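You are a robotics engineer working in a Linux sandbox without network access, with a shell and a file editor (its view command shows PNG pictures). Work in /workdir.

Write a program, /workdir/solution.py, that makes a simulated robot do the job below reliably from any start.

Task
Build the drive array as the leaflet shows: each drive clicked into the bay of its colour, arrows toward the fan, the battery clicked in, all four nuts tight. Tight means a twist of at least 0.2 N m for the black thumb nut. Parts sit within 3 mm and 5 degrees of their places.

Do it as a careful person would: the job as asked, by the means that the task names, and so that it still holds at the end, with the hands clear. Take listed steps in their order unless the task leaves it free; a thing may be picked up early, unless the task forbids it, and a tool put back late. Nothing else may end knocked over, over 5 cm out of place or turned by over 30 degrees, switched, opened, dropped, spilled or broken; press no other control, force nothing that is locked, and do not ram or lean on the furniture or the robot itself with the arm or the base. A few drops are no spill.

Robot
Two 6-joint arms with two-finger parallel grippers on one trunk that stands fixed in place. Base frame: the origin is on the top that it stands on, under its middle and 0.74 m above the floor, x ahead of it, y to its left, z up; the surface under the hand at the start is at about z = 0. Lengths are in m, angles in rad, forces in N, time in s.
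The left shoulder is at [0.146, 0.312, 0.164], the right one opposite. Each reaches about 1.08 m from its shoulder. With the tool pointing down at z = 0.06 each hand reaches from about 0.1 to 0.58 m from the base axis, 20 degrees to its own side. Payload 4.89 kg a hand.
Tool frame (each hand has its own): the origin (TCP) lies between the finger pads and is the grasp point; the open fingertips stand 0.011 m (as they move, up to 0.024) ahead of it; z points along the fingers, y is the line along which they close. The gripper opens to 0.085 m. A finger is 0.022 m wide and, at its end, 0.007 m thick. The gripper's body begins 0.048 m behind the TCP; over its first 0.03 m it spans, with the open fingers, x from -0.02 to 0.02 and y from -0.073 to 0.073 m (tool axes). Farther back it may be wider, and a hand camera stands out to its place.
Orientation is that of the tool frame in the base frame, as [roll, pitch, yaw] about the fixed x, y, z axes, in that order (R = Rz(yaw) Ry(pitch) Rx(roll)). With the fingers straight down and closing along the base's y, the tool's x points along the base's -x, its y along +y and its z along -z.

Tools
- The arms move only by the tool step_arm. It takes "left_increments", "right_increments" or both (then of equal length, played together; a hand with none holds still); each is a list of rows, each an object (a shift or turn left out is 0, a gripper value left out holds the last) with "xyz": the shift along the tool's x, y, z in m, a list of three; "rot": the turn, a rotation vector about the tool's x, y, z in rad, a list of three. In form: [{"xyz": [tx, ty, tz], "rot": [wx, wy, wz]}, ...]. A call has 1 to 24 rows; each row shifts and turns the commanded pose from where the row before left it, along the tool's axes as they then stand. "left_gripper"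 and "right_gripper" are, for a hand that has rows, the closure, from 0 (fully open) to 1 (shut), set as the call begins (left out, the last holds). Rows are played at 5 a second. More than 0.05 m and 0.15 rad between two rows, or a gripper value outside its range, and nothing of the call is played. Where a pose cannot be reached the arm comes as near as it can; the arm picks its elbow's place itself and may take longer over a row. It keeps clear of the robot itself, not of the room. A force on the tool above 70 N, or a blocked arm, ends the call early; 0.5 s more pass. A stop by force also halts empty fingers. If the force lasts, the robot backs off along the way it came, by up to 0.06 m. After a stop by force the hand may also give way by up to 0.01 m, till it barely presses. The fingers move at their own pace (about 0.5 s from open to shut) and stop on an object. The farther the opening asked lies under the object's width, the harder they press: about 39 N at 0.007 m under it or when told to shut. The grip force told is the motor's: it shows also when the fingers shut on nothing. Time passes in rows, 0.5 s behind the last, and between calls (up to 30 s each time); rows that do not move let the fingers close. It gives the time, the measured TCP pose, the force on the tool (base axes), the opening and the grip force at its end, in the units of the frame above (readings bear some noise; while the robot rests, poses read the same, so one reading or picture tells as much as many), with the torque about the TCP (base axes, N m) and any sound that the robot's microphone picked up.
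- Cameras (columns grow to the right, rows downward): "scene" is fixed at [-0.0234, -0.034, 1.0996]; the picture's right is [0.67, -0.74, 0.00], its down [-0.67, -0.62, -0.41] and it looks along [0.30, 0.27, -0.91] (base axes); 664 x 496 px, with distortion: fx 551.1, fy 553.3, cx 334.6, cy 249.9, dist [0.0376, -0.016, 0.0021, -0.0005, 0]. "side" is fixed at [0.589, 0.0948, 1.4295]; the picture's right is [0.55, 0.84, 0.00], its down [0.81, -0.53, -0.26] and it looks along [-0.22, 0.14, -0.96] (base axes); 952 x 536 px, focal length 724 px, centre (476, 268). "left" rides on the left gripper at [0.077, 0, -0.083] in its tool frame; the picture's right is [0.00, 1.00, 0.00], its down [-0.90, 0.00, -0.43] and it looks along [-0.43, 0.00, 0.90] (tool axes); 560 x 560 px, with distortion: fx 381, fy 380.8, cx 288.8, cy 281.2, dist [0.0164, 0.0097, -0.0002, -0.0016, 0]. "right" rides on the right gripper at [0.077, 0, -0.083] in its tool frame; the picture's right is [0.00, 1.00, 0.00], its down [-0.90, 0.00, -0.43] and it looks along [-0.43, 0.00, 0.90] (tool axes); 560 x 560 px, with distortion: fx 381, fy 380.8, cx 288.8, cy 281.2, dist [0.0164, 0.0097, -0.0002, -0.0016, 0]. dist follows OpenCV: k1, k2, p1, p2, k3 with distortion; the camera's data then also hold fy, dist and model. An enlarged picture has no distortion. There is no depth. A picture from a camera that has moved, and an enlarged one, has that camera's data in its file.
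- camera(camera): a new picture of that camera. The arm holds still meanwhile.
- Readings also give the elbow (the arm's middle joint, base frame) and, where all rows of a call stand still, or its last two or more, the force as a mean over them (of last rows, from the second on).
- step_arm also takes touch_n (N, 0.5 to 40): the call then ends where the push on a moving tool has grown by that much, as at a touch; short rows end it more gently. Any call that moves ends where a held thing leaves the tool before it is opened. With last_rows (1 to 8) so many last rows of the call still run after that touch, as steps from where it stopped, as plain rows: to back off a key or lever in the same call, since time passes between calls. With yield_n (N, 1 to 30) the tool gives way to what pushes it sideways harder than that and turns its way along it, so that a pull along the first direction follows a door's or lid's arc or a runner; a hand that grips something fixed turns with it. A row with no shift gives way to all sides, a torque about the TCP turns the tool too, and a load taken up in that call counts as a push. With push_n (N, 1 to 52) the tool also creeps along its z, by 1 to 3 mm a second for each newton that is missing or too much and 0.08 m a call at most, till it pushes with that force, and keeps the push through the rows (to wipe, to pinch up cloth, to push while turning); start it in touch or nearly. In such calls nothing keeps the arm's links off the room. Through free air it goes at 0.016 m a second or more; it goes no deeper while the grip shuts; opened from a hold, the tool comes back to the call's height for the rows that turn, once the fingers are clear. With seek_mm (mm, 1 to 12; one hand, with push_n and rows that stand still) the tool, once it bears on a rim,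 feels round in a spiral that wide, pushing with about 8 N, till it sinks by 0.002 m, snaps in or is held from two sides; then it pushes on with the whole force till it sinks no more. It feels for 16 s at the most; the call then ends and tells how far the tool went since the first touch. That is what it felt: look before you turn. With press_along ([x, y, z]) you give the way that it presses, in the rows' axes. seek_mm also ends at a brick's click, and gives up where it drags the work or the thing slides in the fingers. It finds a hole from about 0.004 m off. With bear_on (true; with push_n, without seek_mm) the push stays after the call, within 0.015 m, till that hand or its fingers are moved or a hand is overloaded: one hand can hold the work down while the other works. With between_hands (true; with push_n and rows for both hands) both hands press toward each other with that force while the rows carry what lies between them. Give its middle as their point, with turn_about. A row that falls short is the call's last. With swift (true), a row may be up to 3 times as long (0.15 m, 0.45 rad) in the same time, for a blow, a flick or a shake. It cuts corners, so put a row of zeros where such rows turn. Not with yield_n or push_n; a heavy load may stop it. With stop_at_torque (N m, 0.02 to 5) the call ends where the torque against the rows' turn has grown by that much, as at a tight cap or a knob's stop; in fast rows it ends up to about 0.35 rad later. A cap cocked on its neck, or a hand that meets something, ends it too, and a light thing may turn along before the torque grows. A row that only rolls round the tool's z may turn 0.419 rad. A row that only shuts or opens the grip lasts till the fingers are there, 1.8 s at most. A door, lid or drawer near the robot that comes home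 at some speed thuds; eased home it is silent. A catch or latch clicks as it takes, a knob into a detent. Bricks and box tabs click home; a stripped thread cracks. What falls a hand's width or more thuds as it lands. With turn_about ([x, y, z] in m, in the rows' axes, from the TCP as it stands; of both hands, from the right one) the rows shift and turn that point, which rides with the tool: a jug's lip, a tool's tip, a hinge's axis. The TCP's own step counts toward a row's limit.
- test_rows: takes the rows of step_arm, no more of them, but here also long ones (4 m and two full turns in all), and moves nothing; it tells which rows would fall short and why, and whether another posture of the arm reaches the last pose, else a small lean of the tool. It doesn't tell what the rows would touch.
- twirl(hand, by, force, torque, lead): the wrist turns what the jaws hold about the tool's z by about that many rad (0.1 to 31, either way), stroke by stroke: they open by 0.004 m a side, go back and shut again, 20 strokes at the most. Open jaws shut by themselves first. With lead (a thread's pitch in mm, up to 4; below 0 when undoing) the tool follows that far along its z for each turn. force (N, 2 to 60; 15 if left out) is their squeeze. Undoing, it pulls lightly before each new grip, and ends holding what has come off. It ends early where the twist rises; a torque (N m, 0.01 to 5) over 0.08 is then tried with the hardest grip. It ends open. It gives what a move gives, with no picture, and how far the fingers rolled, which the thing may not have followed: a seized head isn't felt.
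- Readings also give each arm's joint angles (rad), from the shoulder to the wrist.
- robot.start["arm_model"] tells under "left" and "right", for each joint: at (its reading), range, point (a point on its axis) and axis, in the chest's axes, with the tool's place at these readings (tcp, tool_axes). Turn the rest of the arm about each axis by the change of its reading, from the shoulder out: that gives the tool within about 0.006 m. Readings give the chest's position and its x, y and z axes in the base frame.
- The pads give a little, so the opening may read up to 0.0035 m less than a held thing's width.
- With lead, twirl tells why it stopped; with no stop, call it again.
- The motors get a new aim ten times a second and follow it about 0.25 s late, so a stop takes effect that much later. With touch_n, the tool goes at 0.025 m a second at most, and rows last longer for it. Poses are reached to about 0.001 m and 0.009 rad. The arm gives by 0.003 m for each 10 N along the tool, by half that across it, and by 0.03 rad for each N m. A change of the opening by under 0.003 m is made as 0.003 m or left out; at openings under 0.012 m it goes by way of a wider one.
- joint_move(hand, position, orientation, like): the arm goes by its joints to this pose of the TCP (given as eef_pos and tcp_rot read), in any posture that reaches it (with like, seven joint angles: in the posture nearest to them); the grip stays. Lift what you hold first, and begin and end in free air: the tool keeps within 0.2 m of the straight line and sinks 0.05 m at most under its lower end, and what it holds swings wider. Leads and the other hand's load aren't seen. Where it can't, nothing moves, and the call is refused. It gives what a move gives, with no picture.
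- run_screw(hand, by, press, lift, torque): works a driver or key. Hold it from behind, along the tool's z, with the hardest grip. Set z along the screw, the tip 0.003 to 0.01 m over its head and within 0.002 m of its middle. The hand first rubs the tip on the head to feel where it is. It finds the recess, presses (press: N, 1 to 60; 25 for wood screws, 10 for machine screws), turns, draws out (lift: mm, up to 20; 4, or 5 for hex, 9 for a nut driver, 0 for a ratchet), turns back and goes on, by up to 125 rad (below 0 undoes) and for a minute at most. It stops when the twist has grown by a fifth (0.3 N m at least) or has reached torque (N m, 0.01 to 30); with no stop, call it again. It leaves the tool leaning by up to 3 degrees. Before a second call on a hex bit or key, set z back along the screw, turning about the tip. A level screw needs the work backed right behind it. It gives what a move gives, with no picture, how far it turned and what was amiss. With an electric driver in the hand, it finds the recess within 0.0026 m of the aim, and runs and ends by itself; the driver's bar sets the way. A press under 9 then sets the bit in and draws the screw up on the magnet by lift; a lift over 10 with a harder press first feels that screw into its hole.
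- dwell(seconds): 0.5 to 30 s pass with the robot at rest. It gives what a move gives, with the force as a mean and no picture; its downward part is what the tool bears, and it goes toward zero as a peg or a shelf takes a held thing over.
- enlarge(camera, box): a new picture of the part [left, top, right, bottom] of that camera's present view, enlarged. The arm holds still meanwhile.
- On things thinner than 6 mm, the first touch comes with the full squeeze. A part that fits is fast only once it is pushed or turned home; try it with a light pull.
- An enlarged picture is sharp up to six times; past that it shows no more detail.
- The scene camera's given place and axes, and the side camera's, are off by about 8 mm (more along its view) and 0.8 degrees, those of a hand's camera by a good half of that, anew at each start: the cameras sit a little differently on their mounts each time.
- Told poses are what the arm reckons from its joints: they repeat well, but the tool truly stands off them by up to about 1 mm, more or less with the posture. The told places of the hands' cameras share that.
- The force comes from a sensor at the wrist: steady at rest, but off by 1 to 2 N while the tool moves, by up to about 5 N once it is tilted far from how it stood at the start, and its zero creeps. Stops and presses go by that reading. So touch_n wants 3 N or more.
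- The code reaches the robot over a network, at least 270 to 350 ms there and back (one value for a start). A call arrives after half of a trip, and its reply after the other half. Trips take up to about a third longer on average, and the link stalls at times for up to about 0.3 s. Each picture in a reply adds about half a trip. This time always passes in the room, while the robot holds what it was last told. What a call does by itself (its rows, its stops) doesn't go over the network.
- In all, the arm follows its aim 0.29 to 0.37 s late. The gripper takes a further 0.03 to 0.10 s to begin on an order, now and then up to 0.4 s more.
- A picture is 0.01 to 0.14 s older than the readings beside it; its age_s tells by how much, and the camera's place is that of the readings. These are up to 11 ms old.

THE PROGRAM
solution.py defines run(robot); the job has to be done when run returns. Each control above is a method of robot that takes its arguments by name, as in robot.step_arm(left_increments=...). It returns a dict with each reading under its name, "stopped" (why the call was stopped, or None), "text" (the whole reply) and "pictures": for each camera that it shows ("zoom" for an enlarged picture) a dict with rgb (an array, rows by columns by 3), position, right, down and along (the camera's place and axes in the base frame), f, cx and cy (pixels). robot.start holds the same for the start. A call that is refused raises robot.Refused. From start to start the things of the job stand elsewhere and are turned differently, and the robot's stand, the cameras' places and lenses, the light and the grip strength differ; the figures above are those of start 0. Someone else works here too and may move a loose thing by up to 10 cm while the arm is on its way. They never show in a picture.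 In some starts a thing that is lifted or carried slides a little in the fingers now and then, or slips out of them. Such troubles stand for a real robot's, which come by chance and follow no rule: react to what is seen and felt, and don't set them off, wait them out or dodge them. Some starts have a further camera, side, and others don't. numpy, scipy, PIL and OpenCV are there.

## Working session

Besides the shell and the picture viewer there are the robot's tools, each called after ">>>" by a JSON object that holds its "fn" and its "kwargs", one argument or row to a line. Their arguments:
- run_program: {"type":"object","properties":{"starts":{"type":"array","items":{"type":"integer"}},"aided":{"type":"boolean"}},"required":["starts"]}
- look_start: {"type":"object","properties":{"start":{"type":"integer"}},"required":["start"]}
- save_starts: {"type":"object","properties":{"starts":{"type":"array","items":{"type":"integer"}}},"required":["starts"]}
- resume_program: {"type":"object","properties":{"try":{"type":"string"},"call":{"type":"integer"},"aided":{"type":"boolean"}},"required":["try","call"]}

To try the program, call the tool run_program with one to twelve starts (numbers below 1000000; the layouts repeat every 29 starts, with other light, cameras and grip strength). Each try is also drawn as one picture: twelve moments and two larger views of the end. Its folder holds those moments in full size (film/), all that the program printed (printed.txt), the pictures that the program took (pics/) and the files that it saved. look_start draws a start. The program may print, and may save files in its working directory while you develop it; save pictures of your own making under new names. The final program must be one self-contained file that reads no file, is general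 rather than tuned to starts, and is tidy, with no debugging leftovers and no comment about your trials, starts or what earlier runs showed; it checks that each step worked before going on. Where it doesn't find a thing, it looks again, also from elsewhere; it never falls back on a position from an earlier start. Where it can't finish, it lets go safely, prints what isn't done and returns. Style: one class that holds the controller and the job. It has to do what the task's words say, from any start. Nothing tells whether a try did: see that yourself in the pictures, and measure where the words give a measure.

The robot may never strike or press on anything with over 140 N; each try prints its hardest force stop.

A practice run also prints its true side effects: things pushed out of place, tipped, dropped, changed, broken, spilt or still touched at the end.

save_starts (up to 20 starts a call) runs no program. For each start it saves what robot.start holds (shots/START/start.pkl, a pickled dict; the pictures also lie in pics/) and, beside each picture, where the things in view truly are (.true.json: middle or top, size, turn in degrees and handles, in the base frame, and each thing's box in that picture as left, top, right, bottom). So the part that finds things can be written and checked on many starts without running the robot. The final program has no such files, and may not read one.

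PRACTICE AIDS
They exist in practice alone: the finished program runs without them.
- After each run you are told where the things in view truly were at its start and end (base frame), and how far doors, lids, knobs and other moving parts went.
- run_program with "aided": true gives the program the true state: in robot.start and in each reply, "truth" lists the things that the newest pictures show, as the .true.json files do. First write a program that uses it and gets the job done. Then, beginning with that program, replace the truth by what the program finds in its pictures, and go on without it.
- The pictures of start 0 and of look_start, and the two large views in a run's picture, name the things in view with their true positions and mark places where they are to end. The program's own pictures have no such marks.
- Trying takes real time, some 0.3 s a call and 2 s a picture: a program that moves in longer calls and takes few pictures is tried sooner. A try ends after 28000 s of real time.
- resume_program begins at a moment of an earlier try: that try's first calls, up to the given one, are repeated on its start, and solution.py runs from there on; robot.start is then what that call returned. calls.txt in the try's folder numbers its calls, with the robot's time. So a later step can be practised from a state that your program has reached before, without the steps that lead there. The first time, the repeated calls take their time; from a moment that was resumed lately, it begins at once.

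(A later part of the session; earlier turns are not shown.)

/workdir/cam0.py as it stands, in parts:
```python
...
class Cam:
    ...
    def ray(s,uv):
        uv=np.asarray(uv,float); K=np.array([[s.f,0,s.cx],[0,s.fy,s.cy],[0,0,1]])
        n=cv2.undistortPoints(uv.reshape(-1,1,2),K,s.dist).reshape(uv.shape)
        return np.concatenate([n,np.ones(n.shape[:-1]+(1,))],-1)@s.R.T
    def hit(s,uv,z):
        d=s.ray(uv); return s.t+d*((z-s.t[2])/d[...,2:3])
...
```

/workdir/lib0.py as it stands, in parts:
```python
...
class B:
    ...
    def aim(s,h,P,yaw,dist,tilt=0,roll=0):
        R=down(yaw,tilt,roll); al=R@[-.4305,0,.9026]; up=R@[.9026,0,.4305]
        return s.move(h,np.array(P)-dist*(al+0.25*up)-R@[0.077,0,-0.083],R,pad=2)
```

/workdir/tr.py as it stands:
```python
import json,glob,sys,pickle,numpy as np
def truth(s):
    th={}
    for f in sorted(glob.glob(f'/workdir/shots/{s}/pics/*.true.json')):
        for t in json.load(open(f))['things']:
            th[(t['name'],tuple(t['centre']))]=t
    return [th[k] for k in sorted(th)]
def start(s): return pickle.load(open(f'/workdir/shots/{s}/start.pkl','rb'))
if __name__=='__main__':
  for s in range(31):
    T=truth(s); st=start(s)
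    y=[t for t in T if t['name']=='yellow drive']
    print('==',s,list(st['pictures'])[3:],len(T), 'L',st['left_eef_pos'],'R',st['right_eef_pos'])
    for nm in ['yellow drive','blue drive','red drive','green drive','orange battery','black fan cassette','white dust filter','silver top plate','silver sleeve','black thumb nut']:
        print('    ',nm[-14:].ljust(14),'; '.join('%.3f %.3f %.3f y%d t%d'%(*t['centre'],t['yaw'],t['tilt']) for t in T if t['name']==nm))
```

View /workdir/v/a.png

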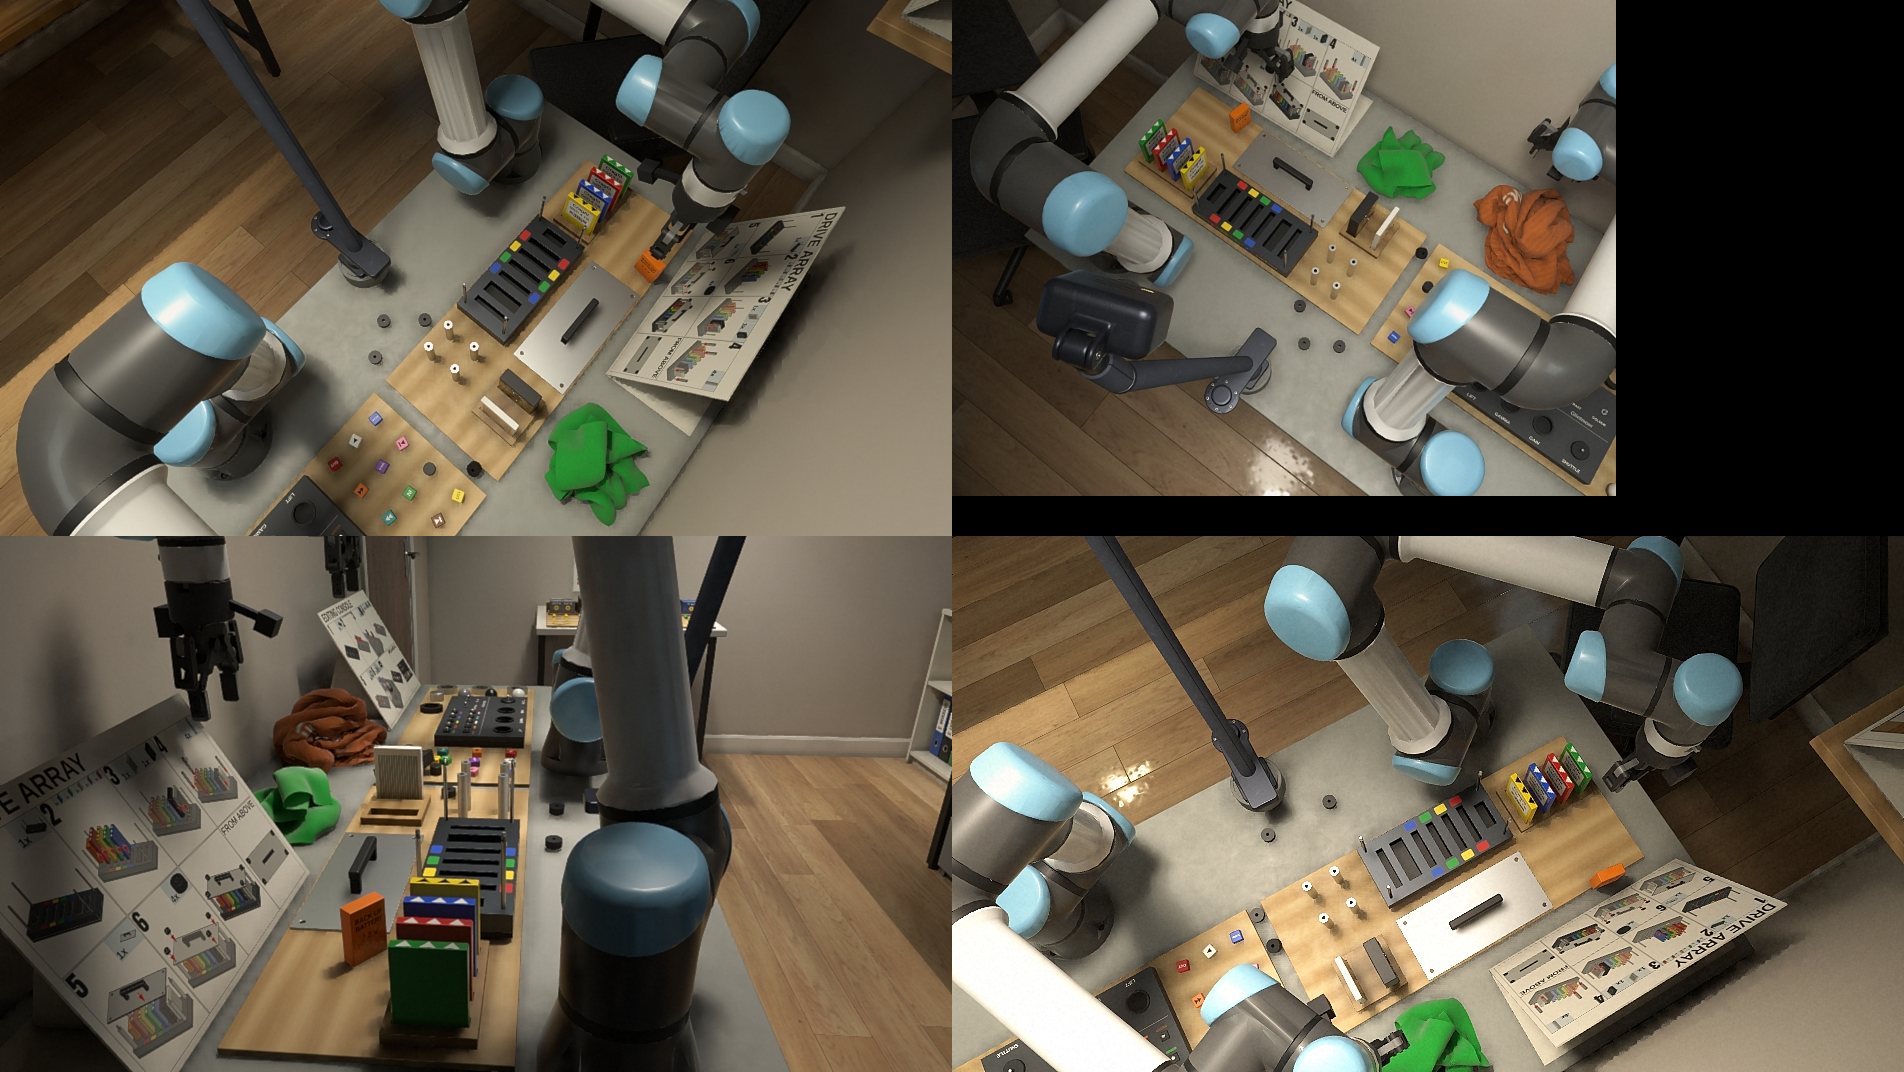

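```bash
cd /workdir; python - <<'E'
from tr import *
from cam0 import *
np.set_printoptions(precision=3,suppress=True)
s=start(14); A=Cam(s['pictures']['side']); B=Cam(s['pictures']['scene']); c=np.array([.2775,.19,0])
def tri(a,b):
    M=np.zeros((3,3));v=np.zeros(3)
    for C,u in((A,a),(B,b)):
        d=C.ray(u);d/=np.linalg.norm(d);P=np.eye(3)-np.outer(d,d);M+=P;v+=P@C.t
    return np.linalg.solve(M,v)
print('bottom right',tri((608,376),(381,157))-c,A.hit((608,376),0)-c,B.hit((381,157),0)-c)
t=tri((727,401),(427,46));print('top right',t-c, 'top left',A.hit((845,207),t[2])-c)
print('table far edge',A.hit((655,505),0)-c,B.hit((470,138),0)-c, 'left edge',A.hit((560,125),0)-c)
print('board corners',A.hit((388,381),.009)-c,A.hit((500,479),.009)-c,A.hit((588,161),.009)-c, 'other',A.hit((376,393),.009)-c,A.hit((486,494),.009)-c)
print('pole foot',A.hit((365,270),.02),A.hit((365,290),0.01),A.hit((390,270),0.01),A.hit((378,268),0.06),A.hit((325,226),0.06))
s=start(10); A=Cam(s['pictures']['side']); c=np.array([.2775,.24,0])
print(A.hit((1489-952,968-536),0)-c,A.hit((1680-952,858-536),0)-c,A.hit((1787-952,904-536),t[2])-c)
E
```

```text
bottom right [ 0.261 -0.03  -0.021] [ 0.26  -0.034  0.   ] [ 0.251 -0.037  0.   ]
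top right [ 0.411 -0.027  0.249] top left [0.398 0.41  0.249]
table far edge [ 0.465 -0.176  0.   ] [ 0.422 -0.186  0.   ] left edge [-0.185  0.4    0.   ]
board corners [-0.07  -0.329  0.009] [ 0.217 -0.327  0.009] [-0.069  0.353  0.009] other [-0.072 -0.362  0.009] [ 0.213 -0.364  0.009]
pole foot [0.007 0.001 0.02 ] [ 0.036 -0.031  0.01 ] [0.044 0.037 0.01 ] [0.042 0.014 0.06 ] [-0.113  0.011  0.06 ]
[ 0.25  -0.022  0.   ] [0.256 0.407 0.   ] [0.406 0.404 0.249]
```

```bash
cd /workdir
mkdir -p src; cat > src/a_head.py <<'E'
"""Builds the drive array: battery and drives, fan and filter, sleeves, top plate, thumb nuts."""
import itertools
from types import SimpleNamespace as Record

import cv2
import numpy as np
from scipy import ndimage
from scipy.optimize import least_squares
from scipy.spatial.transform import Rotation

HANDS = ('right', 'left')
UP = np.array([0.0, 0.0, 1.0])
OPEN = 0.085

# The kit, in metres. The chassis frame lies in the middle of its top, with y toward the battery bay.
BOARD_TOP, DECK, BAY_DEPTH, POST_TOP = 0.009, 0.045, 0.026, 0.100
CHASSIS = (0.125, 0.270, 0.036)
POSTS = [(x, y) for y in (0.122, -0.122) for x in (-0.05, 0.05)]
BAYS = {'battery': 0.110, 'red': 0.074, 'yellow': 0.041, 'green': 0.008, 'blue': -0.025,
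        'fan': -0.064, 'filter': -0.099}
DRIVES = ('red', 'yellow', 'green', 'blue')
LABEL, LABEL_X = (0.015, 0.022), 0.0515
SIZES = {'battery': (0.050, 0.020, 0.072), 'fan': (0.080, 0.025, 0.098), 'filter': (0.080, 0.012, 0.106),
         'sleeve': (0.016, 0.016, 0.086), 'nut': (0.027, 0.027, 0.016), 'plate': (0.125, 0.270, 0.003),
         **{colour: (0.076, 0.013, 0.104) for colour in DRIVES}}
HANDLE, HANDLE_TOP = (0.012, 0.100, 0.012), 0.040


# ---------------------------------------------------------------- poses

def pose(position=(0, 0, 0), rotvec=(0, 0, 0)):
    T = np.eye(4)
    T[:3, :3] = Rotation.from_rotvec(rotvec).as_matrix()
    T[:3, 3] = position
    return T


def spin(angle):
    return pose(rotvec=(0, 0, angle))


def lean(angle):
    return pose(rotvec=(0, angle, 0))


def shifted(T, shift):
    return pose(shift) @ T


def raised(T, height):
    return shifted(T, UP * height)


def inverse(T):
    return np.linalg.inv(T)


def apply(T, points):
    return np.asarray(points, float) @ np.swapaxes(T[..., :3, :3], -1, -2) + (T[:3, 3] if T.ndim == 2 else T[:, None, :3, 3])


def step_between(A, B):
    """Shift and rotation vector that take pose A to pose B, in A's axes."""
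    D = inverse(A) @ B
    return D[..., :3, 3], Rotation.from_matrix(D[..., :3, :3]).as_rotvec()


def unit(v):
    return v / np.maximum(np.linalg.norm(v, axis=-1, keepdims=True), 1e-12)


def dot(a, b):
    return np.sum(a * b, axis=-1)


def heading(T):
    return np.arctan2(T[1, 0], T[0, 0])


def slant(T):
    """Angle between a pose's z axis and the vertical, whichever way up."""
    return np.arccos(min(1.0, abs(T[2, 2])))


DOWN = lean(np.pi)


# ---------------------------------------------------------------- the arms' geometry

def read_arm(model, chest):
    """Link lengths and limits of one arm, from the model that the robot tells."""
    point, axis, limit = (np.array(model[key]) for key in ('point', 'axis', 'range'))
    wrist = abs((point[6] - point[5]) @ axis[5])
    return Record(base=point[0] + chest, offset=(point[5] - point[0]) @ axis[1],
                  upper=np.linalg.norm(np.cross(point[3] - point[1], axis[1])),
                  fore=np.linalg.norm(point[4] - point[3]), wrist=wrist,
                  tool=np.sqrt(np.sum((model['tcp'] - point[5]) ** 2) - wrist ** 2),
                  low=np.array([-2.0, limit[1, 0], 0.25, -1.3, 0.5, limit[6, 0]]) + 0.05,
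                  high=np.array([2.0, limit[1, 1], limit[3, 1], 1.3, np.pi - 0.5, limit[6, 1]]) - 0.05)


def arm_plane(angle):
    zero = np.zeros_like(angle)
    return np.stack([np.cos(angle), np.sin(angle), zero], -1), np.stack([-np.sin(angle), np.cos(angle), zero], -1)


def posture_for(arm, T):
    """Elbow-up angles (heading, shoulder, elbow, wrist pitch, wrist side, roll) for tool poses; NaN out of reach."""
    x, z = T[..., :3, 0], T[..., :3, 2]
    w = T[..., :3, 3] - arm.tool * z - arm.base
    with np.errstate(invalid='ignore'):
        turn = np.arctan2(w[..., 1], w[..., 0]) - np.arcsin(arm.offset / np.hypot(w[..., 0], w[..., 1]))
        out, across = arm_plane(turn)
        link = unit(np.cross(z, across))
        pitch = np.arctan2(-link[..., 2], dot(link, out))
        a, b = dot(w, out) - arm.wrist * np.cos(pitch), w[..., 2] + arm.wrist * np.sin(pitch)
        elbow = np.arccos((a * a + b * b - arm.upper ** 2 - arm.fore ** 2) / (2 * arm.upper * arm.fore))
        shoulder = np.arctan2(a, b) - np.arctan2(arm.fore * np.sin(elbow), arm.upper + arm.fore * np.cos(elbow))
        roll = np.arctan2(-dot(x, np.cross(z, link)), -dot(x, link))
        return np.stack([turn, shoulder, elbow, pitch, np.arccos(dot(z, across)), roll], -1)


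def skeleton(arm, q):
    """Tool poses and link capsules (end, end, radius) for rows of postures."""
    turn, shoulder, elbow, pitch, side, roll = np.atleast_2d(q).T[..., None]
    out, across = arm_plane(turn[:, 0])
    inward = np.sign(arm.offset) * across
    base = arm.base + 0 * out
    bend = base + arm.upper * (np.sin(shoulder) * out + np.cos(shoulder) * UP)
    end = bend + arm.fore * (np.sin(shoulder + elbow) * out + np.cos(shoulder + elbow) * UP)
    link = np.cos(pitch) * out - np.sin(pitch) * UP
    z = np.cos(side) * across - np.sin(side) * (np.sin(pitch) * out + np.cos(pitch) * UP)
    x = -np.cos(roll) * link - np.sin(roll) * np.cross(z, link)
    first = end + arm.offset * across
    second = first + arm.wrist * link
    T = np.tile(np.eye(4), (len(out), 1, 1))
    T[:, :3] = np.stack([x, np.cross(z, x), z, second + arm.tool * z], -1)
    capsules = [(base - 0.1 * UP, base + 0.02 * UP, 0.065), (base + 0.04 * inward, base + 0.158 * inward, 0.06),
                (base + 0.138 * inward, bend + 0.138 * inward, 0.05), (bend + 0.03 * inward, bend + 0.147 * inward, 0.055),
                (bend, end, 0.04), (end - 0.013 * inward, first, 0.04), (first, second, 0.04),
                (second - 0.02 * z, second + 0.15 * z, 0.04)]
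    return T, capsules


def finger_lead(gap):
    """How far the fingertips stand ahead of the TCP at this opening."""
    return np.sqrt(0.0575 ** 2 - (gap / 2 - 0.0056) ** 2) - 0.033


def hand_balls(gap):
    """Balls (x, y, z, radius) in the tool frame that cover the fingers, the gripper's body and the camera."""
    tip, half = finger_lead(gap), gap / 2
    balls = [(0.082, 0, -0.097, 0.032), (0.05, 0, -0.11, 0.025), (0, 0, -0.085, 0.04)]
    for s in (-1, 1):
        balls += [(x, s * (half + 0.0037), tip - h, 0.0038) for x in (-0.0075, 0, 0.0075) for h in (0.0035, 0.0105)]
        balls += [(x, s * (half + 0.0065), tip - h, 0.0068) for x in (-0.0055, 0.0055) for h in (0.022, 0.032)]
        balls += [(x, s * (half + 0.016), tip - 0.05, 0.012) for x in (-0.008, 0.008)]
        balls += [(0, s * (0.036 + half * 0.4), -0.058, 0.022), (0, s * 0.015, -0.068, 0.022)]
    return np.array(balls)


def box_gaps(points, boxes):
    """Signed distance from each point to the nearest of the boxes (pose, size)."""
    frames = inverse(np.array([T for T, _ in boxes]))
    local = points @ frames[:, :3, :3].reshape(-1, 3).T
    d = np.abs(local.reshape(*points.shape[:-1], -1, 3) + frames[:, :3, 3]) - np.array([size for _, size in boxes]) / 2
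    return (np.linalg.norm(np.maximum(d, 0), axis=-1) + np.minimum(d.max(-1), 0)).min(-1)


def capsule_gaps(points, capsules):
    """Distance from each point (rows, n, 3) to the nearest of the capsules."""
    gaps = []
    for a, b, radius in capsules:
        a, span = a[:, None], (b - a)[:, None]
        along = np.clip(dot(points - a, span) / dot(span, span), 0, 1)
        gaps.append(np.linalg.norm(points - a - along[..., None] * span, axis=-1) - radius)
    return np.min(gaps, 0)


def capsule_balls(capsules):
    """Centres (rows, n, 3) and radii of balls strung along capsules."""
    centres, radii = [], []
    for a, b, radius in capsules:
        count = int(np.nanmax(np.linalg.norm(b - a, axis=-1), initial=0) / 0.04) + 2
        centres += [a + (b - a) * t for t in np.linspace(0, 1, count)]
        radii += [radius] * count
    return np.stack(centres, 1), np.array(radii)
E
cat > t1.py <<'E'
exec(open('src/a_head.py').read())
from tr import *
np.set_printoptions(precision=4,suppress=True,linewidth=150)
for s in (0,1,21):
    st=start(s)
    for h in HANDS:
        arm=read_arm(st['arm_model'][h],np.array(st['chest position']))
        T=np.eye(4);T[:3,:3]=Rotation.from_euler('xyz',st[h+'_tcp_rot']).as_matrix();T[:3,3]=st[h+'_eef_pos']
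        q=posture_for(arm,T); print(h,q,st[h+'_joint angles'],abs(skeleton(arm,q)[0][0]-T).max())
print(arm, finger_lead(np.array([0,.013,.027,.05,.08,.085])))
st=start(1); A={h:read_arm(st['arm_model'][h],np.array(st['chest position'])) for h in HANDS}
def gap(h,T,o,To,g=0.028):
    Tt,c=skeleton(A[h],posture_for(A[h],T)); T2,c2=skeleton(A[o],posture_for(A[o],To))
    P,r=capsule_balls(c); hb=hand_balls(g)
    return (capsule_gaps(P,c2)-r).min(),(capsule_gaps(apply(Tt,hb[:,:3]),c2)-hb[:,3]).min()
print(gap('right',pose((.2334,.2331,.2562))@spin(np.pi)@DOWN,'left',pose((.47,.42,.62))@DOWN))
E
python t1.py; grep -B1 "out of reach" runs/007_start1/log.txt | cut -c1-260
```

```text
right [ 0.5587  0.2011  1.5121 -0.0003  1.5703  0.5581] [0.559, 0.202, 0.0, 1.511, 1.714, 1.571, 0.56] 1.7759231585312563e-16
left [ 0.6683 -0.2714  1.8956 -0.0003  1.5705  0.6667] [-0.668, -0.271, 0.0, 1.895, 1.625, 1.571, -0.667] 1.1102230246251565e-16
right [-0.098   0.1099  1.6312  0.      1.5704 -0.1016] [-0.098, 0.11, 0.0, 1.63, 1.74, 1.571, -0.099] 2.220446049250313e-16
left [-0.2908  0.1269  1.4034  0.001   1.5674 -0.2924] [0.291, 0.127, 0.0, 1.403, 1.529, 1.574, 0.291] 1.6653345369377348e-16
right [ 0.7664  0.1989  1.3032 -0.0004  1.5704  0.7658] [0.766, 0.199, 0.0, 1.304, 1.503, 1.571, 0.766] 1.6653345369377348e-16
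left [ 0.6047 -0.8893  2.2336 -0.0003  1.5703  0.6043] [-0.606, -0.89, 0.0, 2.234, 1.344, 1.571, -0.606] 2.220446049250313e-16
namespace(base=array([0.06  , 0.4199, 0.164 ]), offset=np.float64(-0.13394918999999997), upper=np.float64(0.42506374656343326), fore=np.float64(0.391993737194869), wrist=np.float64(0.10002647), tool=np.float64(0.24203511170765926), low=array([-1.95  , -1.6081,  0.3   , -1.25  ,  0.55  , -3.0043]), high=array([1.95  , 1.9048, 2.8123, 1.25  , 2.5916, 3.0043])) [0.0242 0.0245 0.024  0.0211 0.0131 0.0111]
(np.float64(0.0464948058971247), np.float64(0.048301684777104024))
===== yellow drive
 right t 50.3 [0.2334, 0.2331, 0.2562] [3.14, 0.002, 0.002] F [0.0, -0.5, 0.0] gap 0.0281 0.1 ['right hand out of reach, approached as far as the arm can: row 1 (row 1: the arm would meet the other arm; short by 0.003 m and 0.0 rad)']
--
===== blue drive
 right t 102.4 [0.2357, 0.2459, 0.2538] [-3.141, 0.004, 0.0] F [0.1, -0.4, 0.5] gap 0.0273 0.1 ['right hand out of reach, approached as far as the arm can: row 4 (row 4: the arm would meet the other arm; short by 0.029 m and 0.0 rad)']
--
 right t 108.6 [0.2402, 0.3101, 0.1182] [-3.14, -0.005, -0.002] F [-0.5, 0.7, 0.6] gap 0.0132 40.6 []
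 right t 110.7 [0.2403, 0.31, 0.233] [-3.141, -0.005, -0.002] F [-0.1, 0.3, -0.6] gap 0.0127 40.7 ['right hand out of reach, approached as far as the arm can: row 3 (row 3: the arm would meet the other arm; short by 0.005 m and 0.0 rad)']
--
 right t 182.2 [0.1944, -0.0996, 0.27] [-3.14, 0.0, -1.567] F [-0.6, 0.0, -0.3] gap 0.0159 41.0 []
 right t 184.4 [0.1797, 0.1606, 0.2687] [-3.14, 0.0, -1.567] F [-0.1, 0.3, -0.2] gap 0.0159 40.9 ['right hand out of reach, approached as far as the arm can: row 6 (row 6: the arm would meet the other arm; short by 0.007 m and 0.0 rad)']
 right t 185.6 [0.1797, 0.1604, 0.2695] [-3.14, 0.0, -1.567] F [-0.6, -0.2, -0.2] gap 0.0159 41.3 ['right hand out of reach, approached as far as the arm can: row 1 (row 1: the arm would meet the other arm; short by 0.028 m and 0.0 rad)']
```

```bash
cd /workdir; cat >> t1.py <<'E'
L=pose((.47,.42,.62))@DOWN
print(gap('right',pose((.2357,.2459,.2538))@spin(np.pi)@DOWN,'left',L),gap('right',pose((.2403,.31,.233))@spin(np.pi)@DOWN,'left',L),gap('right',pose((.1797,.1606,.2687))@spin(np.pi/2)@DOWN,'left',L))
def selfgap(h,T,g=0.085):
    Tt,c=skeleton(A[h],posture_for(A[h],T)); hb=hand_balls(g); H=apply(Tt,hb[:,:3]); P,r=capsule_balls(c[5:])
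    return np.array([(capsule_gaps(H,c[:3])-hb[:,3]).min(),(capsule_gaps(P,c[:3])-r).min(),(capsule_gaps(H,c[4:5])-hb[:,3]).min()]),posture_for(A[h],T)
for y in (.31,.39,.44):
  for yaw in (0,np.pi):
    for tl in (0,.26,-.26): print(y,round(yaw),tl,*selfgap('left',pose((.24,y,.117))@spin(yaw)@DOWN@lean(tl)))
E
python t1.py | tail -19; sed -n 1,60p e4.py; ls runs/005_start1; head -c 3000 runs/005_start1/printed.txt
```

```text
(np.float64(0.043732721956698604), np.float64(0.04569465105528794)) (np.float64(0.02185028043270517), np.float64(0.044474014517279024)) (np.float64(0.05590094147198458), np.float64(0.058550322485687055))
0.31 0 0 [0.0036 0.0689 0.1189] [ 0.1394 -0.8513  2.6413 -0.      1.5708  0.1394]
0.31 0 0.26 [0.0404 0.0959 0.1184] [ 0.1013 -0.5755  2.5232  0.2587  1.5448  0.0979]
0.31 0 -0.26 [-0.0371  0.0337  0.1208] [ 0.23   -1.2188  2.751  -0.2534  1.6294  0.2225]
0.31 3 0 [0.0672 0.0689 0.1494] [ 0.1394 -0.8513  2.6413  0.      1.5708 -3.0022]
0.31 3 0.26 [0.0334 0.0337 0.1548] [ 0.23   -1.2188  2.751  -0.2534  1.6294 -2.9191]
0.31 3 -0.26 [0.0928 0.0959 0.147 ] [ 0.1013 -0.5755  2.5232  0.2587  1.5448 -3.0437]
0.39 0 0 [-0.0149  0.0316  0.0992] [ 0.6596 -1.0457  2.6629 -0.      1.5708  0.6596]
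0.39 0 0.26 [0.0282 0.0744 0.0927] [ 0.4578 -0.6761  2.5623  0.2342  1.4569  0.4444]
0.39 0 -0.26 [nan nan nan] [nan nan nan nan nan nan]
0.39 3 0 [0.0116 0.0316 0.1494] [ 0.6596 -1.0457  2.6629  0.      1.5708 -2.482 ]
0.39 3 0.26 [nan nan nan] [nan nan nan nan nan nan]
0.39 3 -0.26 [0.0525 0.0744 0.1388] [ 0.4578 -0.6761  2.5623  0.2342  1.4569 -2.6972]
0.44 0 0 [-0.0032  0.0297  0.0963] [ 0.944  -1.0564  2.6635 -0.      1.5708  0.944 ]
0.44 0 0.26 [0.038  0.0773 0.0809] [ 0.6663 -0.6801  2.5708  0.2061  1.4112  0.6498]
0.44 0 -0.26 [nan nan nan] [nan nan nan nan nan nan]
0.44 3 0 [-0.0022  0.0297  0.1494] [ 0.944  -1.0564  2.6635  0.      1.5708 -2.1976]
0.44 3 0.26 [nan nan nan] [nan nan nan nan nan nan]
0.44 3 -0.26 [0.0476 0.0773 0.1344] [ 0.6663 -0.6801  2.5708  0.2061  1.4112 -2.4918]
def run(robot):
    b=B(robot); T=robot.start['truth']; T=T['things'] if isinstance(T,dict) else T
    g=[t for t in T if t['name']=='white dust filter'][0]['centre']
    c=np.array([g[0]-0.145,g[1]+0.255,0.04])
    b.move('right',[0.45,-0.4,0.33],down(0,0))
    b.move('left',[0.36,c[1],0.33],down(0,0))
    def test(h,p,R):
        rows=b.rows(*b.C[h],np.array([p[0],p[1],0.3]),R,n=1)+b.rows(np.array([p[0],p[1],0.3]),R,np.array(p),R,n=4)
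        r=robot.test_rows(**{h+'_increments':rows}); print('TEST',h,p,{k:v for k,v in r.items() if k!='pictures'})
    for yaw in (0,3.0):
        for p in ([0.24,0.44,0.1],[0.24,0.39,0.1],[0.24,0.31,0.1]): test('left',p,down(yaw))
    test('right',[0.013,-0.258,0.012],down(1.5));test('right',[0.013,-0.258,0.012],down(3));test('right',[0.025,-0.171,0.012],down(1.5)); test('left',[0.02,-0.119,0.012],down(-1.5)); test('left',[0.013,-0.258,0.012],down(-1.5)); test('right',[0.04,0.088,0.012],down(1.5)); test('right',[0.0,0.0,0.012],down(1.5))
    for h in ('left','right'):
        for yaw,dist,tilt,roll in ((0,0.27,0,0),(0,0.4,0,0),(0,0.3,0.45,0),(0,0.3,0.2,0.4),(0,0.3,0.2,-0.4),(1.2,0.3,0.2,0),(-1.0 if h=='left' else 2.2,0.3,0.2,0),(0,0.3,0.2,0)):
            b.aim(h,c+[0,0.02,0],yaw,dist,tilt,roll)
            b.zoom(h,c+[0,0.02,0],0.09)
            b.shot(h)
        if h=='left': b.move(h,[0.42,0.45,0.36],down(0,0))
    pickle.dump(b.pics,open('cal.pkl','wb'))
calls.txt
film
film.png
log.pkl
pics
printed.txt
solution.py
```

```bash
cd /workdir; cat >> src/a_head.py <<'E'


def snapped(T):
    """The nearest pose that the arm can be aimed at: whole millimetres and half degrees."""
    angles = np.round(Rotation.from_matrix(T[:3, :3]).as_euler('xyz', degrees=True) * 2) / 2
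    return pose(np.round(T[:3, 3], 3), Rotation.from_euler('xyz', angles, degrees=True).as_rotvec())


def line(A, B, stride=0.045, turn=0.135):
    """Poses in equal steps from A to B, A left out."""
    shift, rotvec = step_between(A, B)
    count = int(max(np.linalg.norm(shift) / stride, np.linalg.norm(rotvec) / turn) - 1e-6) + 1
    return [A @ pose(shift * k / count, rotvec * k / count) for k in range(1, count + 1)]


def sweep(arm, start, end):
    """Tool poses, each a row apart, as the joints turn evenly from one posture to another."""
    share = np.linspace(0, 1, 61)
    T = skeleton(arm, start + share[:, None] * (end - start))[0]
    shift, rotvec = step_between(T[:-1], T[1:])
    rows = np.r_[0, np.cumsum(np.maximum(np.linalg.norm(shift, axis=1) / 0.045, np.linalg.norm(rotvec, axis=1) / 0.135))]
    share = np.interp(np.linspace(0, rows[-1], int(rows[-1]) + 2)[1:], rows, share)
    return list(skeleton(arm, start + share[:, None] * (end - start))[0])


def rows_along(start, poses):
    shifts, turns = step_between(np.array([start, *poses[:-1]]), np.array(poses))
    return [{'xyz': shift.round(7).tolist(), 'rot': turn.round(7).tolist()} for shift, turn in zip(shifts, turns)]


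def part_boxes(kind, T):
    """The boxes (pose, size) that a part fills."""
    if kind != 'plate':
        return [(T, SIZES[kind])]
    return [(T, SIZES[kind]), (T @ pose((0, 0, HANDLE_TOP / 2 - 0.0015)), (*HANDLE[:2], HANDLE_TOP))]


def box_points(T, size):
    """Points over a box, no more than 2 cm apart."""
    spans = [np.linspace(-s / 2, s / 2, int(s / 0.02) + 2) for s in size]
    return apply(T, list(itertools.product(*spans)))
E
cat > src/c_motion.py <<'E'


class DriveArrayJob:
    """The controller for both arms, and the job that they do."""

    def __init__(self, robot):
        self.robot = robot
        self.now = robot.start
        chest = np.array(self.now['chest position'])
        self.arms = {hand: read_arm(self.now['arm_model'][hand], chest) for hand in HANDS}
        self.aim = {hand: snapped(self.tool(hand)) for hand in HANDS}
        self.gap = {hand: OPEN for hand in HANDS}
        self.mount = {hand: inverse(self.tool(hand)) @ told_pose(self.now['pictures'][hand]) for hand in HANDS}
        self.lens = {hand: self.now['pictures'][hand] for hand in HANDS}
        self.correction = {}
        self.hand = None
        self.chassis = None
        self.parts = []
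        self.held = None
        self.heard = ''

    # ------------------------------------------------------------ moving

    def tool(self, hand=None):
        hand = hand or self.hand
        return pose(self.now[hand + '_eef_pos'], Rotation.from_euler('xyz', self.now[hand + '_tcp_rot']).as_rotvec())

    def force(self):
        return np.array(self.now.get(self.hand + '_mean force', self.now[self.hand + '_force']))

    def opening(self):
        return self.now[self.hand + '_finger_gap']

    def note(self, reply):
        self.now = reply
        self.heard += ' '.join(text for text in reply['text'].split('\n') if text.startswith('heard'))

    def follow(self, poses, gap=None, rest=2, **options):
        """Plays the poses and then some still rows. False if a touch or a slip ended it early."""
        hand = self.hand
        poses = list(poses) or [self.aim[hand]]
        poses += [poses[-1]] * rest
        if gap is not None:
            self.gap[hand] = gap
            options[hand + '_gripper'] = float(np.clip(1 - gap / OPEN, 0, 1))
        for first in range(0, len(poses), 24):
            chunk = poses[first:first + 24]
            self.note(self.robot.step_arm(**{hand + '_increments': rows_along(self.aim[hand], chunk)}, **options))
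            self.aim[hand] = chunk[-1]
            if self.now['stopped'] and 'touch_n' in options:
                self.aim[hand] = raised(chunk[-1], self.tool()[2, 3] - chunk[-1][2, 3])
                return False
            if self.now['stopped'] or 'out of reach' in self.now['text']:
                self.note(self.robot.step_arm(**{hand + '_increments': [{}, {}]}))
                self.aim[hand] = snapped(self.tool())
                return False
        return True

    def glide(self, goal, stride=0.045, **options):
        return self.follow(line(self.aim[self.hand], goal, stride), **options)

    def rise(self, height, **options):
        return self.glide(raised(self.aim[self.hand], height), **options)

    def settle(self, goal):
        """Brings the free hand to a nearby pose, as exactly as it can be aimed."""
        goal = snapped(goal)
        for _ in range(3):
            shift, turn = step_between(self.tool(), goal)
            if np.abs(shift).max() < 0.0006 and np.abs(turn).max() < 0.006:
                self.aim[self.hand] = goal
                return
            self.aim[self.hand] = snapped(self.tool())
            self.glide(goal)

    def obstacles(self, without=None):
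        """Boxes that the arms keep out of: table, boards, wall, leaflet, camera pole, chassis and parts."""
        boxes = [(pose((0.3, 0, -0.1)), (2, 3, 0.2)), (pose((-0.035, 0, 0)), (0.17, 0.09, 0.15)),
                 (pose((-0.17, 0, 0.6)), (0.18, 0.08, 1.2))]
        if self.chassis is None:
            return boxes + [(pose((0.5, 0, 0.1)), (0.6, 3, 0.4))]
        bench = self.bench
        boxes += [(bench @ pose((0.0735, 0.0125, 0)), (0.287, 0.681, 2 * BOARD_TOP)),
                  (bench @ pose((0.0735, -0.762, 0)), (0.287, 0.8, 2 * BOARD_TOP)),
                  (bench @ pose((0.0735, -0.86, 0)), (0.287, 0.6, 0.12)),
                  (bench @ pose((0.35, -0.5, 0)), (0.22, 0.9, 0.16)),
                  (bench @ pose((0.54, 0, 0.5)), (0.2, 3, 2)),
                  (bench @ pose((0.36, 0.19, 0.11), (0, 0.54, 0)), (0.08, 0.45, 0.31)),
                  (self.chassis @ pose((0, 0, -CHASSIS[2] / 2)), CHASSIS)]
        boxes += [(self.chassis @ pose((x, y, POST_TOP / 2)), (0.006, 0.006, POST_TOP)) for x, y in POSTS]
        for part in self.parts:
            if part is not without and part is not self.held and part.pose is not None:
                boxes += part_boxes(part.kind, part.pose)
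        return boxes

    def parked(self, hand):
        """The posture in which an arm is folded back out of the other's way."""
        return np.array([0.9 * np.sign(self.arms[hand].offset) if hand == 'left' else -0.3, -0.6, 1.25, 0, np.pi / 2, 0])

    def clearance(self, hand, poses, gap, boxes, load=None):
        """For each tool pose, by how much the arm clears the boxes and the robot, beyond the margins it needs."""
        arm, other = self.arms[hand], HANDS[hand == HANDS[0]]
        q = posture_for(arm, np.array(poses))
        spare = np.full(len(q), -1.0)
        with np.errstate(invalid='ignore'):
            inside = np.all((q > arm.low) & (q < arm.high), axis=1)
        if not inside.any():
            return spare
        T, capsules = skeleton(arm, q[inside])
        balls = hand_balls(gap)
        gripper, radii = apply(T, balls[:, :3]), balls[:, 3]
        links, link_radii = capsule_balls(capsules[1:])
        wrist, wrist_radii = capsule_balls(capsules[5:])
        idle = skeleton(self.arms[other], self.parked(other))[1]
        gaps = [box_gaps(gripper, boxes) - radii - np.where(radii > 0.01, 0.005, 0.001),
                box_gaps(links, boxes) - link_radii - 0.008,
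                capsule_gaps(gripper, idle + capsules[:3]) - radii - 0.04,
                capsule_gaps(wrist, idle + capsules[:3]) - wrist_radii - 0.045]
        if load is not None:
            load = apply(T, load)
            gaps += [box_gaps(load, boxes) - 0.007, capsule_gaps(load, idle + capsules[:3]) - 0.015]
        spare[inside] = np.concatenate(gaps, axis=1).min(1)
        return spare

    def route(self, hand, start, goal, gap, boxes, load=None):
        """Poses that lead up from the start, over and down to the goal; None if there is no clear way."""
        arm, heights = self.arms[hand], np.array([0, 0.02, 0.04, 0.07, 0.1, 0.13, 0.16, 0.2, 0.25, 0.3])
        ends = []
        for T in (start, goal):
            column = [raised(T, height) for height in heights]
            bare = self.clearance(hand, column, gap, boxes)
            bare[0] = 0
            reached = np.minimum.accumulate(bare) >= min(0, self.clearance(hand, [T], gap, boxes)[0] if T is start else 0)
            clear = self.clearance(hand, column, gap, boxes, load) >= 0
            ends.append([(heights[k], column[k]) for k in np.flatnonzero(reached & clear)])
        for (_, A), (_, B) in sorted(itertools.product(*ends), key=lambda pair: pair[0][0] + pair[1][0]):
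            qa, qb = posture_for(arm, np.array([A, B]))
            over = sweep(arm, qa, qb)
            close = skeleton(arm, np.linspace(qa, qb, 3 * len(over) + 2))[0]
            need = 0.012 * np.minimum(1, np.minimum(*(np.linalg.norm(close[:, :3, 3] - T[:3, 3], axis=1) for T in (A, B))) / 0.08)
            if np.all(self.clearance(hand, close, gap, boxes, load) >= need):
                up = [] if np.allclose(A, start) else line(start, A) + [A]
                down = [] if np.allclose(B, goal) else [B] + line(B, goal)
                return up + over + down
        return None

    def load(self, part, in_hand):
        """Points of a held part, in the tool frame."""
        return np.concatenate([box_points(*box) for box in part_boxes(part.kind, in_hand)])

    def reachable(self, poses):
        """Asks the robot whether it would follow these poses from where it is."""
        poses = poses[len(poses) % -(-len(poses) // 24) - 1::-(-len(poses) // 24)][-24:] if len(poses) > 24 else poses
        reply = self.robot.test_rows(**{self.hand + '_increments': rows_along(self.aim[self.hand], poses)})
        return 'fall short' not in reply['text']

    def travel(self, goal, gap=None):
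        """Takes the hand, with what it holds, to a pose by a clear way. False if there is none."""
        hand = self.hand
        load = self.load(self.held, self.held.in_hand) if self.held else None
        widest = self.gap[hand] if gap is None else gap
        poses = self.route(hand, self.aim[hand], goal, self.opening() if self.held else widest, self.obstacles(), load)
        return poses is not None and self.follow(poses, gap)

    def withdraw(self):
        """Raises the hand from where it starts and draws it back from the wall."""
        x, _, z = self.aim[self.hand][:3, 3]
        self.glide(shifted(self.aim[self.hand], (0, 0, 0.42 - z)), rest=0)
        self.glide(shifted(self.aim[self.hand], (min(0, 0.48 - x), 0, 0.06)), rest=0)

    def park(self):
        arm = self.arms[self.hand]
        if not self.travel(skeleton(arm, self.parked(self.hand))[0][0]):
            raise RuntimeError(f'the {self.hand} arm finds no way to fold back')

    def use(self, hand):
        """Makes this the working hand, with the other arm folded back."""
        if hand != self.hand:
            self.park()
            self.hand = hand
        if hand not in self.correction:
            self.calibrate()

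    # ------------------------------------------------------------ choosing how to take a part

    def grips(self, kind):
        """Ways to hold an upright part: (cost, tool pose in the part's frame, opening beforehand)."""
        width, thickness, height = SIZES[kind]
        top, depth, spare, yaws = height / 2, 0.022, 0.012, np.arange(2) * np.pi
        tilts = np.radians([0, -8, 8, -15, 15, -22, 22, -30, 30, -38, 38])
        if kind == 'plate':
            top, depth, thickness, spare, yaws = HANDLE_TOP - height / 2, 0.020, HANDLE[0], 0.024, yaws + np.pi / 2
        elif kind == 'sleeve':
            yaws, tilts = np.arange(8) * np.pi / 4, tilts[:5]
        elif kind == 'nut':
            depth, spare, yaws, tilts = 0.013, 0.012, np.arange(12) * np.pi / 6, [0]
        return [(abs(tilt), pose((0, 0, top - depth / 2)) @ spin(yaw) @ DOWN @ lean(tilt) @
                 pose((0, 0, depth / 2 - finger_lead(thickness))), thickness + spare) for yaw in yaws for tilt in tilts]

    def seats(self, part):
        """The poses, in the chassis frame, that count as the part's place, and how deep it goes in."""
        height = SIZES[part.kind][2]
        if part.kind in BAYS:
            yaws = [0] if part.kind in DRIVES else [0, np.pi]
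            return [pose((0, BAYS[part.kind], height / 2 - BAY_DEPTH)) @ spin(yaw) for yaw in yaws], BAY_DEPTH
        sleeve, plate = SIZES['sleeve'][2], SIZES['plate'][2]
        if part.kind == 'plate':
            return [pose((0, 0, sleeve + height / 2)) @ spin(yaw) for yaw in (0, np.pi)], POST_TOP - sleeve
        floor = 0 if part.kind == 'sleeve' else sleeve + plate
        return [pose((*part.post, floor + height / 2)) @ spin(yaw) for yaw in np.arange(8) * np.pi / 4], POST_TOP - floor

    def plans(self, part, grips, goals, depth):
        """Yields clear ways to take the part to one of the goals, the simplest first."""
        boxes, around = self.obstacles(), self.obstacles(without=part)
        thickness = SIZES[part.kind][1] if part.kind != 'plate' else HANDLE[0]
        ways = []
        for hand, (cost, grip, gap) in itertools.product(HANDS, grips):
            take = part.pose @ grip
            spare = self.clearance(hand, [take, raised(take, 0.02), raised(take, 0.045)], gap, around).min()
            if spare < 0:
                continue
            puts = np.array([goal @ grip for goal in goals])
            room = np.minimum(self.clearance(hand, puts, min(gap, thickness + 0.007), around),
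                              self.clearance(hand, raised(puts, depth + 0.008), thickness, around))
            q = posture_for(self.arms[hand], np.array([take, *puts]))
            for k in np.flatnonzero(room >= 0):
                effort = 0.05 * abs(q[k + 1, 5] - q[0, 5]) + 0.03 * (abs(q[0, 5]) + abs(q[k + 1, 5]))
                effort += 0.3 * (hand != self.hand) + 20 * max(0, 0.008 - spare) + 20 * max(0, 0.008 - room[k])
                ways.append(Record(cost=cost + effort, hand=hand, grip=grip, gap=gap, goal=goals[k]))
        for way in sorted(ways, key=lambda way: way.cost)[:25]:
            lifted, over = raised(part.pose @ way.grip, 0.03), raised(way.goal @ way.grip, depth + 0.008)
            if self.route(way.hand, lifted, over, thickness, around, self.load(part, inverse(way.grip))) is not None:
                yield way
E
cat > src/b_vision.py <<'E'


# ---------------------------------------------------------------- pictures

def told_pose(picture):
    """The camera's pose as the robot tells it: x to the picture's right, y down, z along the view."""
    axes = np.array([picture['right'], picture['down'], picture['along']]).T
    return pose(picture['position'], Rotation.from_matrix(axes).as_rotvec())
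E
cat > t2.py <<'E'
import sys,time
for f in ('a_head','b_vision','c_motion'): exec(open(f'src/{f}.py').read())
from tr import *
np.set_printoptions(precision=2,suppress=True,linewidth=150)
KIND={'yellow drive':'yellow','blue drive':'blue','red drive':'red','green drive':'green','orange battery':'battery','black fan cassette':'fan','white dust filter':'filter','silver top plate':'plate','silver sleeve':'sleeve','black thumb nut':'nut'}
def tpose(t):
    k=KIND[t['name']]; c=np.array(t['centre'])
    if k=='plate': c[2]-=0.0185
    return pose(c)@spin(np.radians(t['yaw'])+np.pi/2)
if __name__=='__main__':
 for s in map(int,sys.argv[1:]):
    j=DriveArrayJob(Record(start=start(s))); T=truth(s); j.hand='right'
    g=[t for t in T if t['name']=='white dust filter'][0]['centre']
    j.bench=pose((g[0]-.1475,g[1]+.255,0)); j.chassis=raised(j.bench,DECK)
    j.parts=[Record(kind=KIND[t['name']],pose=tpose(t),tilt=t['tilt']) for t in T if t['name'] in KIND]
    for p in j.parts:
        if p.kind in DRIVES or p.kind=='plate': p.pose[:3,:3]=np.eye(3)
    out=[];t0=time.time()
    for k in ['battery','yellow','blue','red','green','fan','filter','sleeve','plate','nut']:
        for i,p in enumerate([p for p in j.parts if p.kind==k]):
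            p.post=POSTS[i]; goals,depth=j.seats(p)
            w=next(j.plans(p,j.grips(k),[j.chassis@g for g in goals],depth),None)
            if w is None: out.append(f'{k}:NONE{p.pose[:3,3]}'); p.pose=j.chassis@goals[0]
            else:
                tk=p.pose@w.grip; out.append('%s:%s%d/%d'%(k[:2],w.hand[0].upper(),np.degrees(heading(w.goal@w.grip@DOWN)),np.degrees(slant(tk)))); j.hand=w.hand; p.pose=w.goal
    print(s,j.bench[:2,3],' '.join(out),'%.1fs'%(time.time()-t0))
E
python -c "
from tr import *
for t in truth(1):
    if t['name'][0] in 'ysow' or 'fan' in t['name']: print(t)" | cut -c1-200 | head -12; python t2.py 0 1 3 14 15 17
```

```text
{'name': 'black fan cassette', 'centre': [0.375, -0.105, 0.058], 'size': [0.025, 0.08, 0.098], 'yaw': -90.0, 'tilt': 0, 'foot_top_z': [0.009, 0.107], 'box': [375, 369, 394, 413]}
{'name': 'orange battery', 'centre': [0.349, 0.346, 0.045], 'size': [0.02, 0.05, 0.072], 'yaw': 162.0, 'tilt': 0, 'foot_top_z': [0.009, 0.081], 'box': [599, 364, 632, 383]}
{'name': 'silver sleeve', 'centre': [0.195, -0.155, 0.052], 'size': [0.016, 0.016, 0.086], 'yaw': -90.0, 'tilt': 0, 'foot_top_z': [0.009, 0.095], 'box': [354, 294, 368, 309]}
{'name': 'silver sleeve', 'centre': [0.195, -0.1, 0.052], 'size': [0.016, 0.016, 0.086], 'yaw': -90.0, 'tilt': 0, 'foot_top_z': [0.009, 0.095], 'box': [382, 293, 395, 308]}
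{'name': 'silver sleeve', 'centre': [0.26, -0.155, 0.052], 'size': [0.016, 0.016, 0.086], 'yaw': -90.0, 'tilt': 0, 'foot_top_z': [0.009, 0.095], 'box': [353, 327, 368, 340]}
{'name': 'silver sleeve', 'centre': [0.26, -0.1, 0.052], 'size': [0.016, 0.016, 0.086], 'yaw': -90.0, 'tilt': 0, 'foot_top_z': [0.009, 0.095], 'box': [382, 326, 395, 340]}
{'name': 'silver top plate', 'centre': [0.378, 0.09, 0.029], 'size': [0.27, 0.125, 0.04], 'yaw': -90.0, 'tilt': 0, 'foot_top_z': [0.009, 0.049], 'box': [418, 359, 552, 426]}
{'name': 'white dust filter', 'centre': [0.375, -0.165, 0.062], 'size': [0.012, 0.08, 0.106], 'yaw': -90.0, 'tilt': 0, 'foot_top_z': [0.009, 0.115], 'box': [346, 369, 361, 414]}
{'name': 'yellow drive', 'centre': [0.24, 0.27, 0.061], 'size': [0.013, 0.076, 0.104], 'yaw': -90.0, 'tilt': 0, 'foot_top_z': [0.009, 0.113], 'box': [568, 295, 583, 340]}
0 [0.28 0.24] ba:L180/0 ye:L0/8 bl:L0/0 re:L0/8 gr:L0/15 fa:L0/0 fi:L0/0 sl:R90/0 sl:R89/0 sl:R45/0 sl:R89/0 pl:R89/0 nu:R75/0 nu:R75/0 nut:NONE[ 0.36 -0.11  0.01] nu:R44/0 10.8s
1 [0.23 0.09] ba:R0/0 ye:R0/0 bl:R0/0 re:R180/0 gr:R180/0 fa:R0/0 fi:R0/0 sl:R90/0 sl:R90/0 sl:R45/0 sl:R89/0 pl:R89/0 nu:R74/0 nu:R59/0 nu:R45/0 nu:R59/0 10.3s
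3 [0.28 0.09] ba:R0/0 ye:R0/0 bl:R0/0 re:R0/0 gr:R0/0 fa:R0/0 fi:R0/0 sl:R90/0 sl:R90/0 sl:R45/0 sl:R-45/0 pl:R89/0 nut:NONE[ 0.15 -0.26  0.01] nu:R44/0 nut:NONE[ 0.32 -0.26  0.01] nu:R45/0 10.2s
14 [0.28 0.19] ba:R0/8 ye:R0/0 bl:R0/0 re:R180/15 gr:L0/21 fa:L0/0 fi:L0/0 sl:L179/0 sl:L0/0 sl:L-90/0 sl:L-45/0 pl:L-90/0 nu:L-45/0 nu:L14/0 nu:L15/0 nut:NONE[ 0.45 -0.16  0.01] 10.1s
15 [0.23 0.14] ba:R0/0 ye:R0/0 bl:R180/0 re:R180/0 gr:R180/0 fa:R0/0 fi:R0/0 sl:R90/0 sl:R89/0 sl:R45/0 sl:R89/0 pl:R89/0 nu:R0/0 nu:R45/0 nu:R44/0 nu:R59/0 11.5s
17 [0.28 0.14] ba:L0/0 ye:L0/0 bl:L0/8 re:L0/8 gr:L0/0 fa:L0/0 fi:L0/0 sl:L-45/0 sl:L0/0 sl:L-90/0 sl:L-45/0 pl:L-90/0 nu:L-15/0 nu:L0/0 nu:L-59/0 nut:NONE[ 0.39 -0.22  0.01] 12.3s
```

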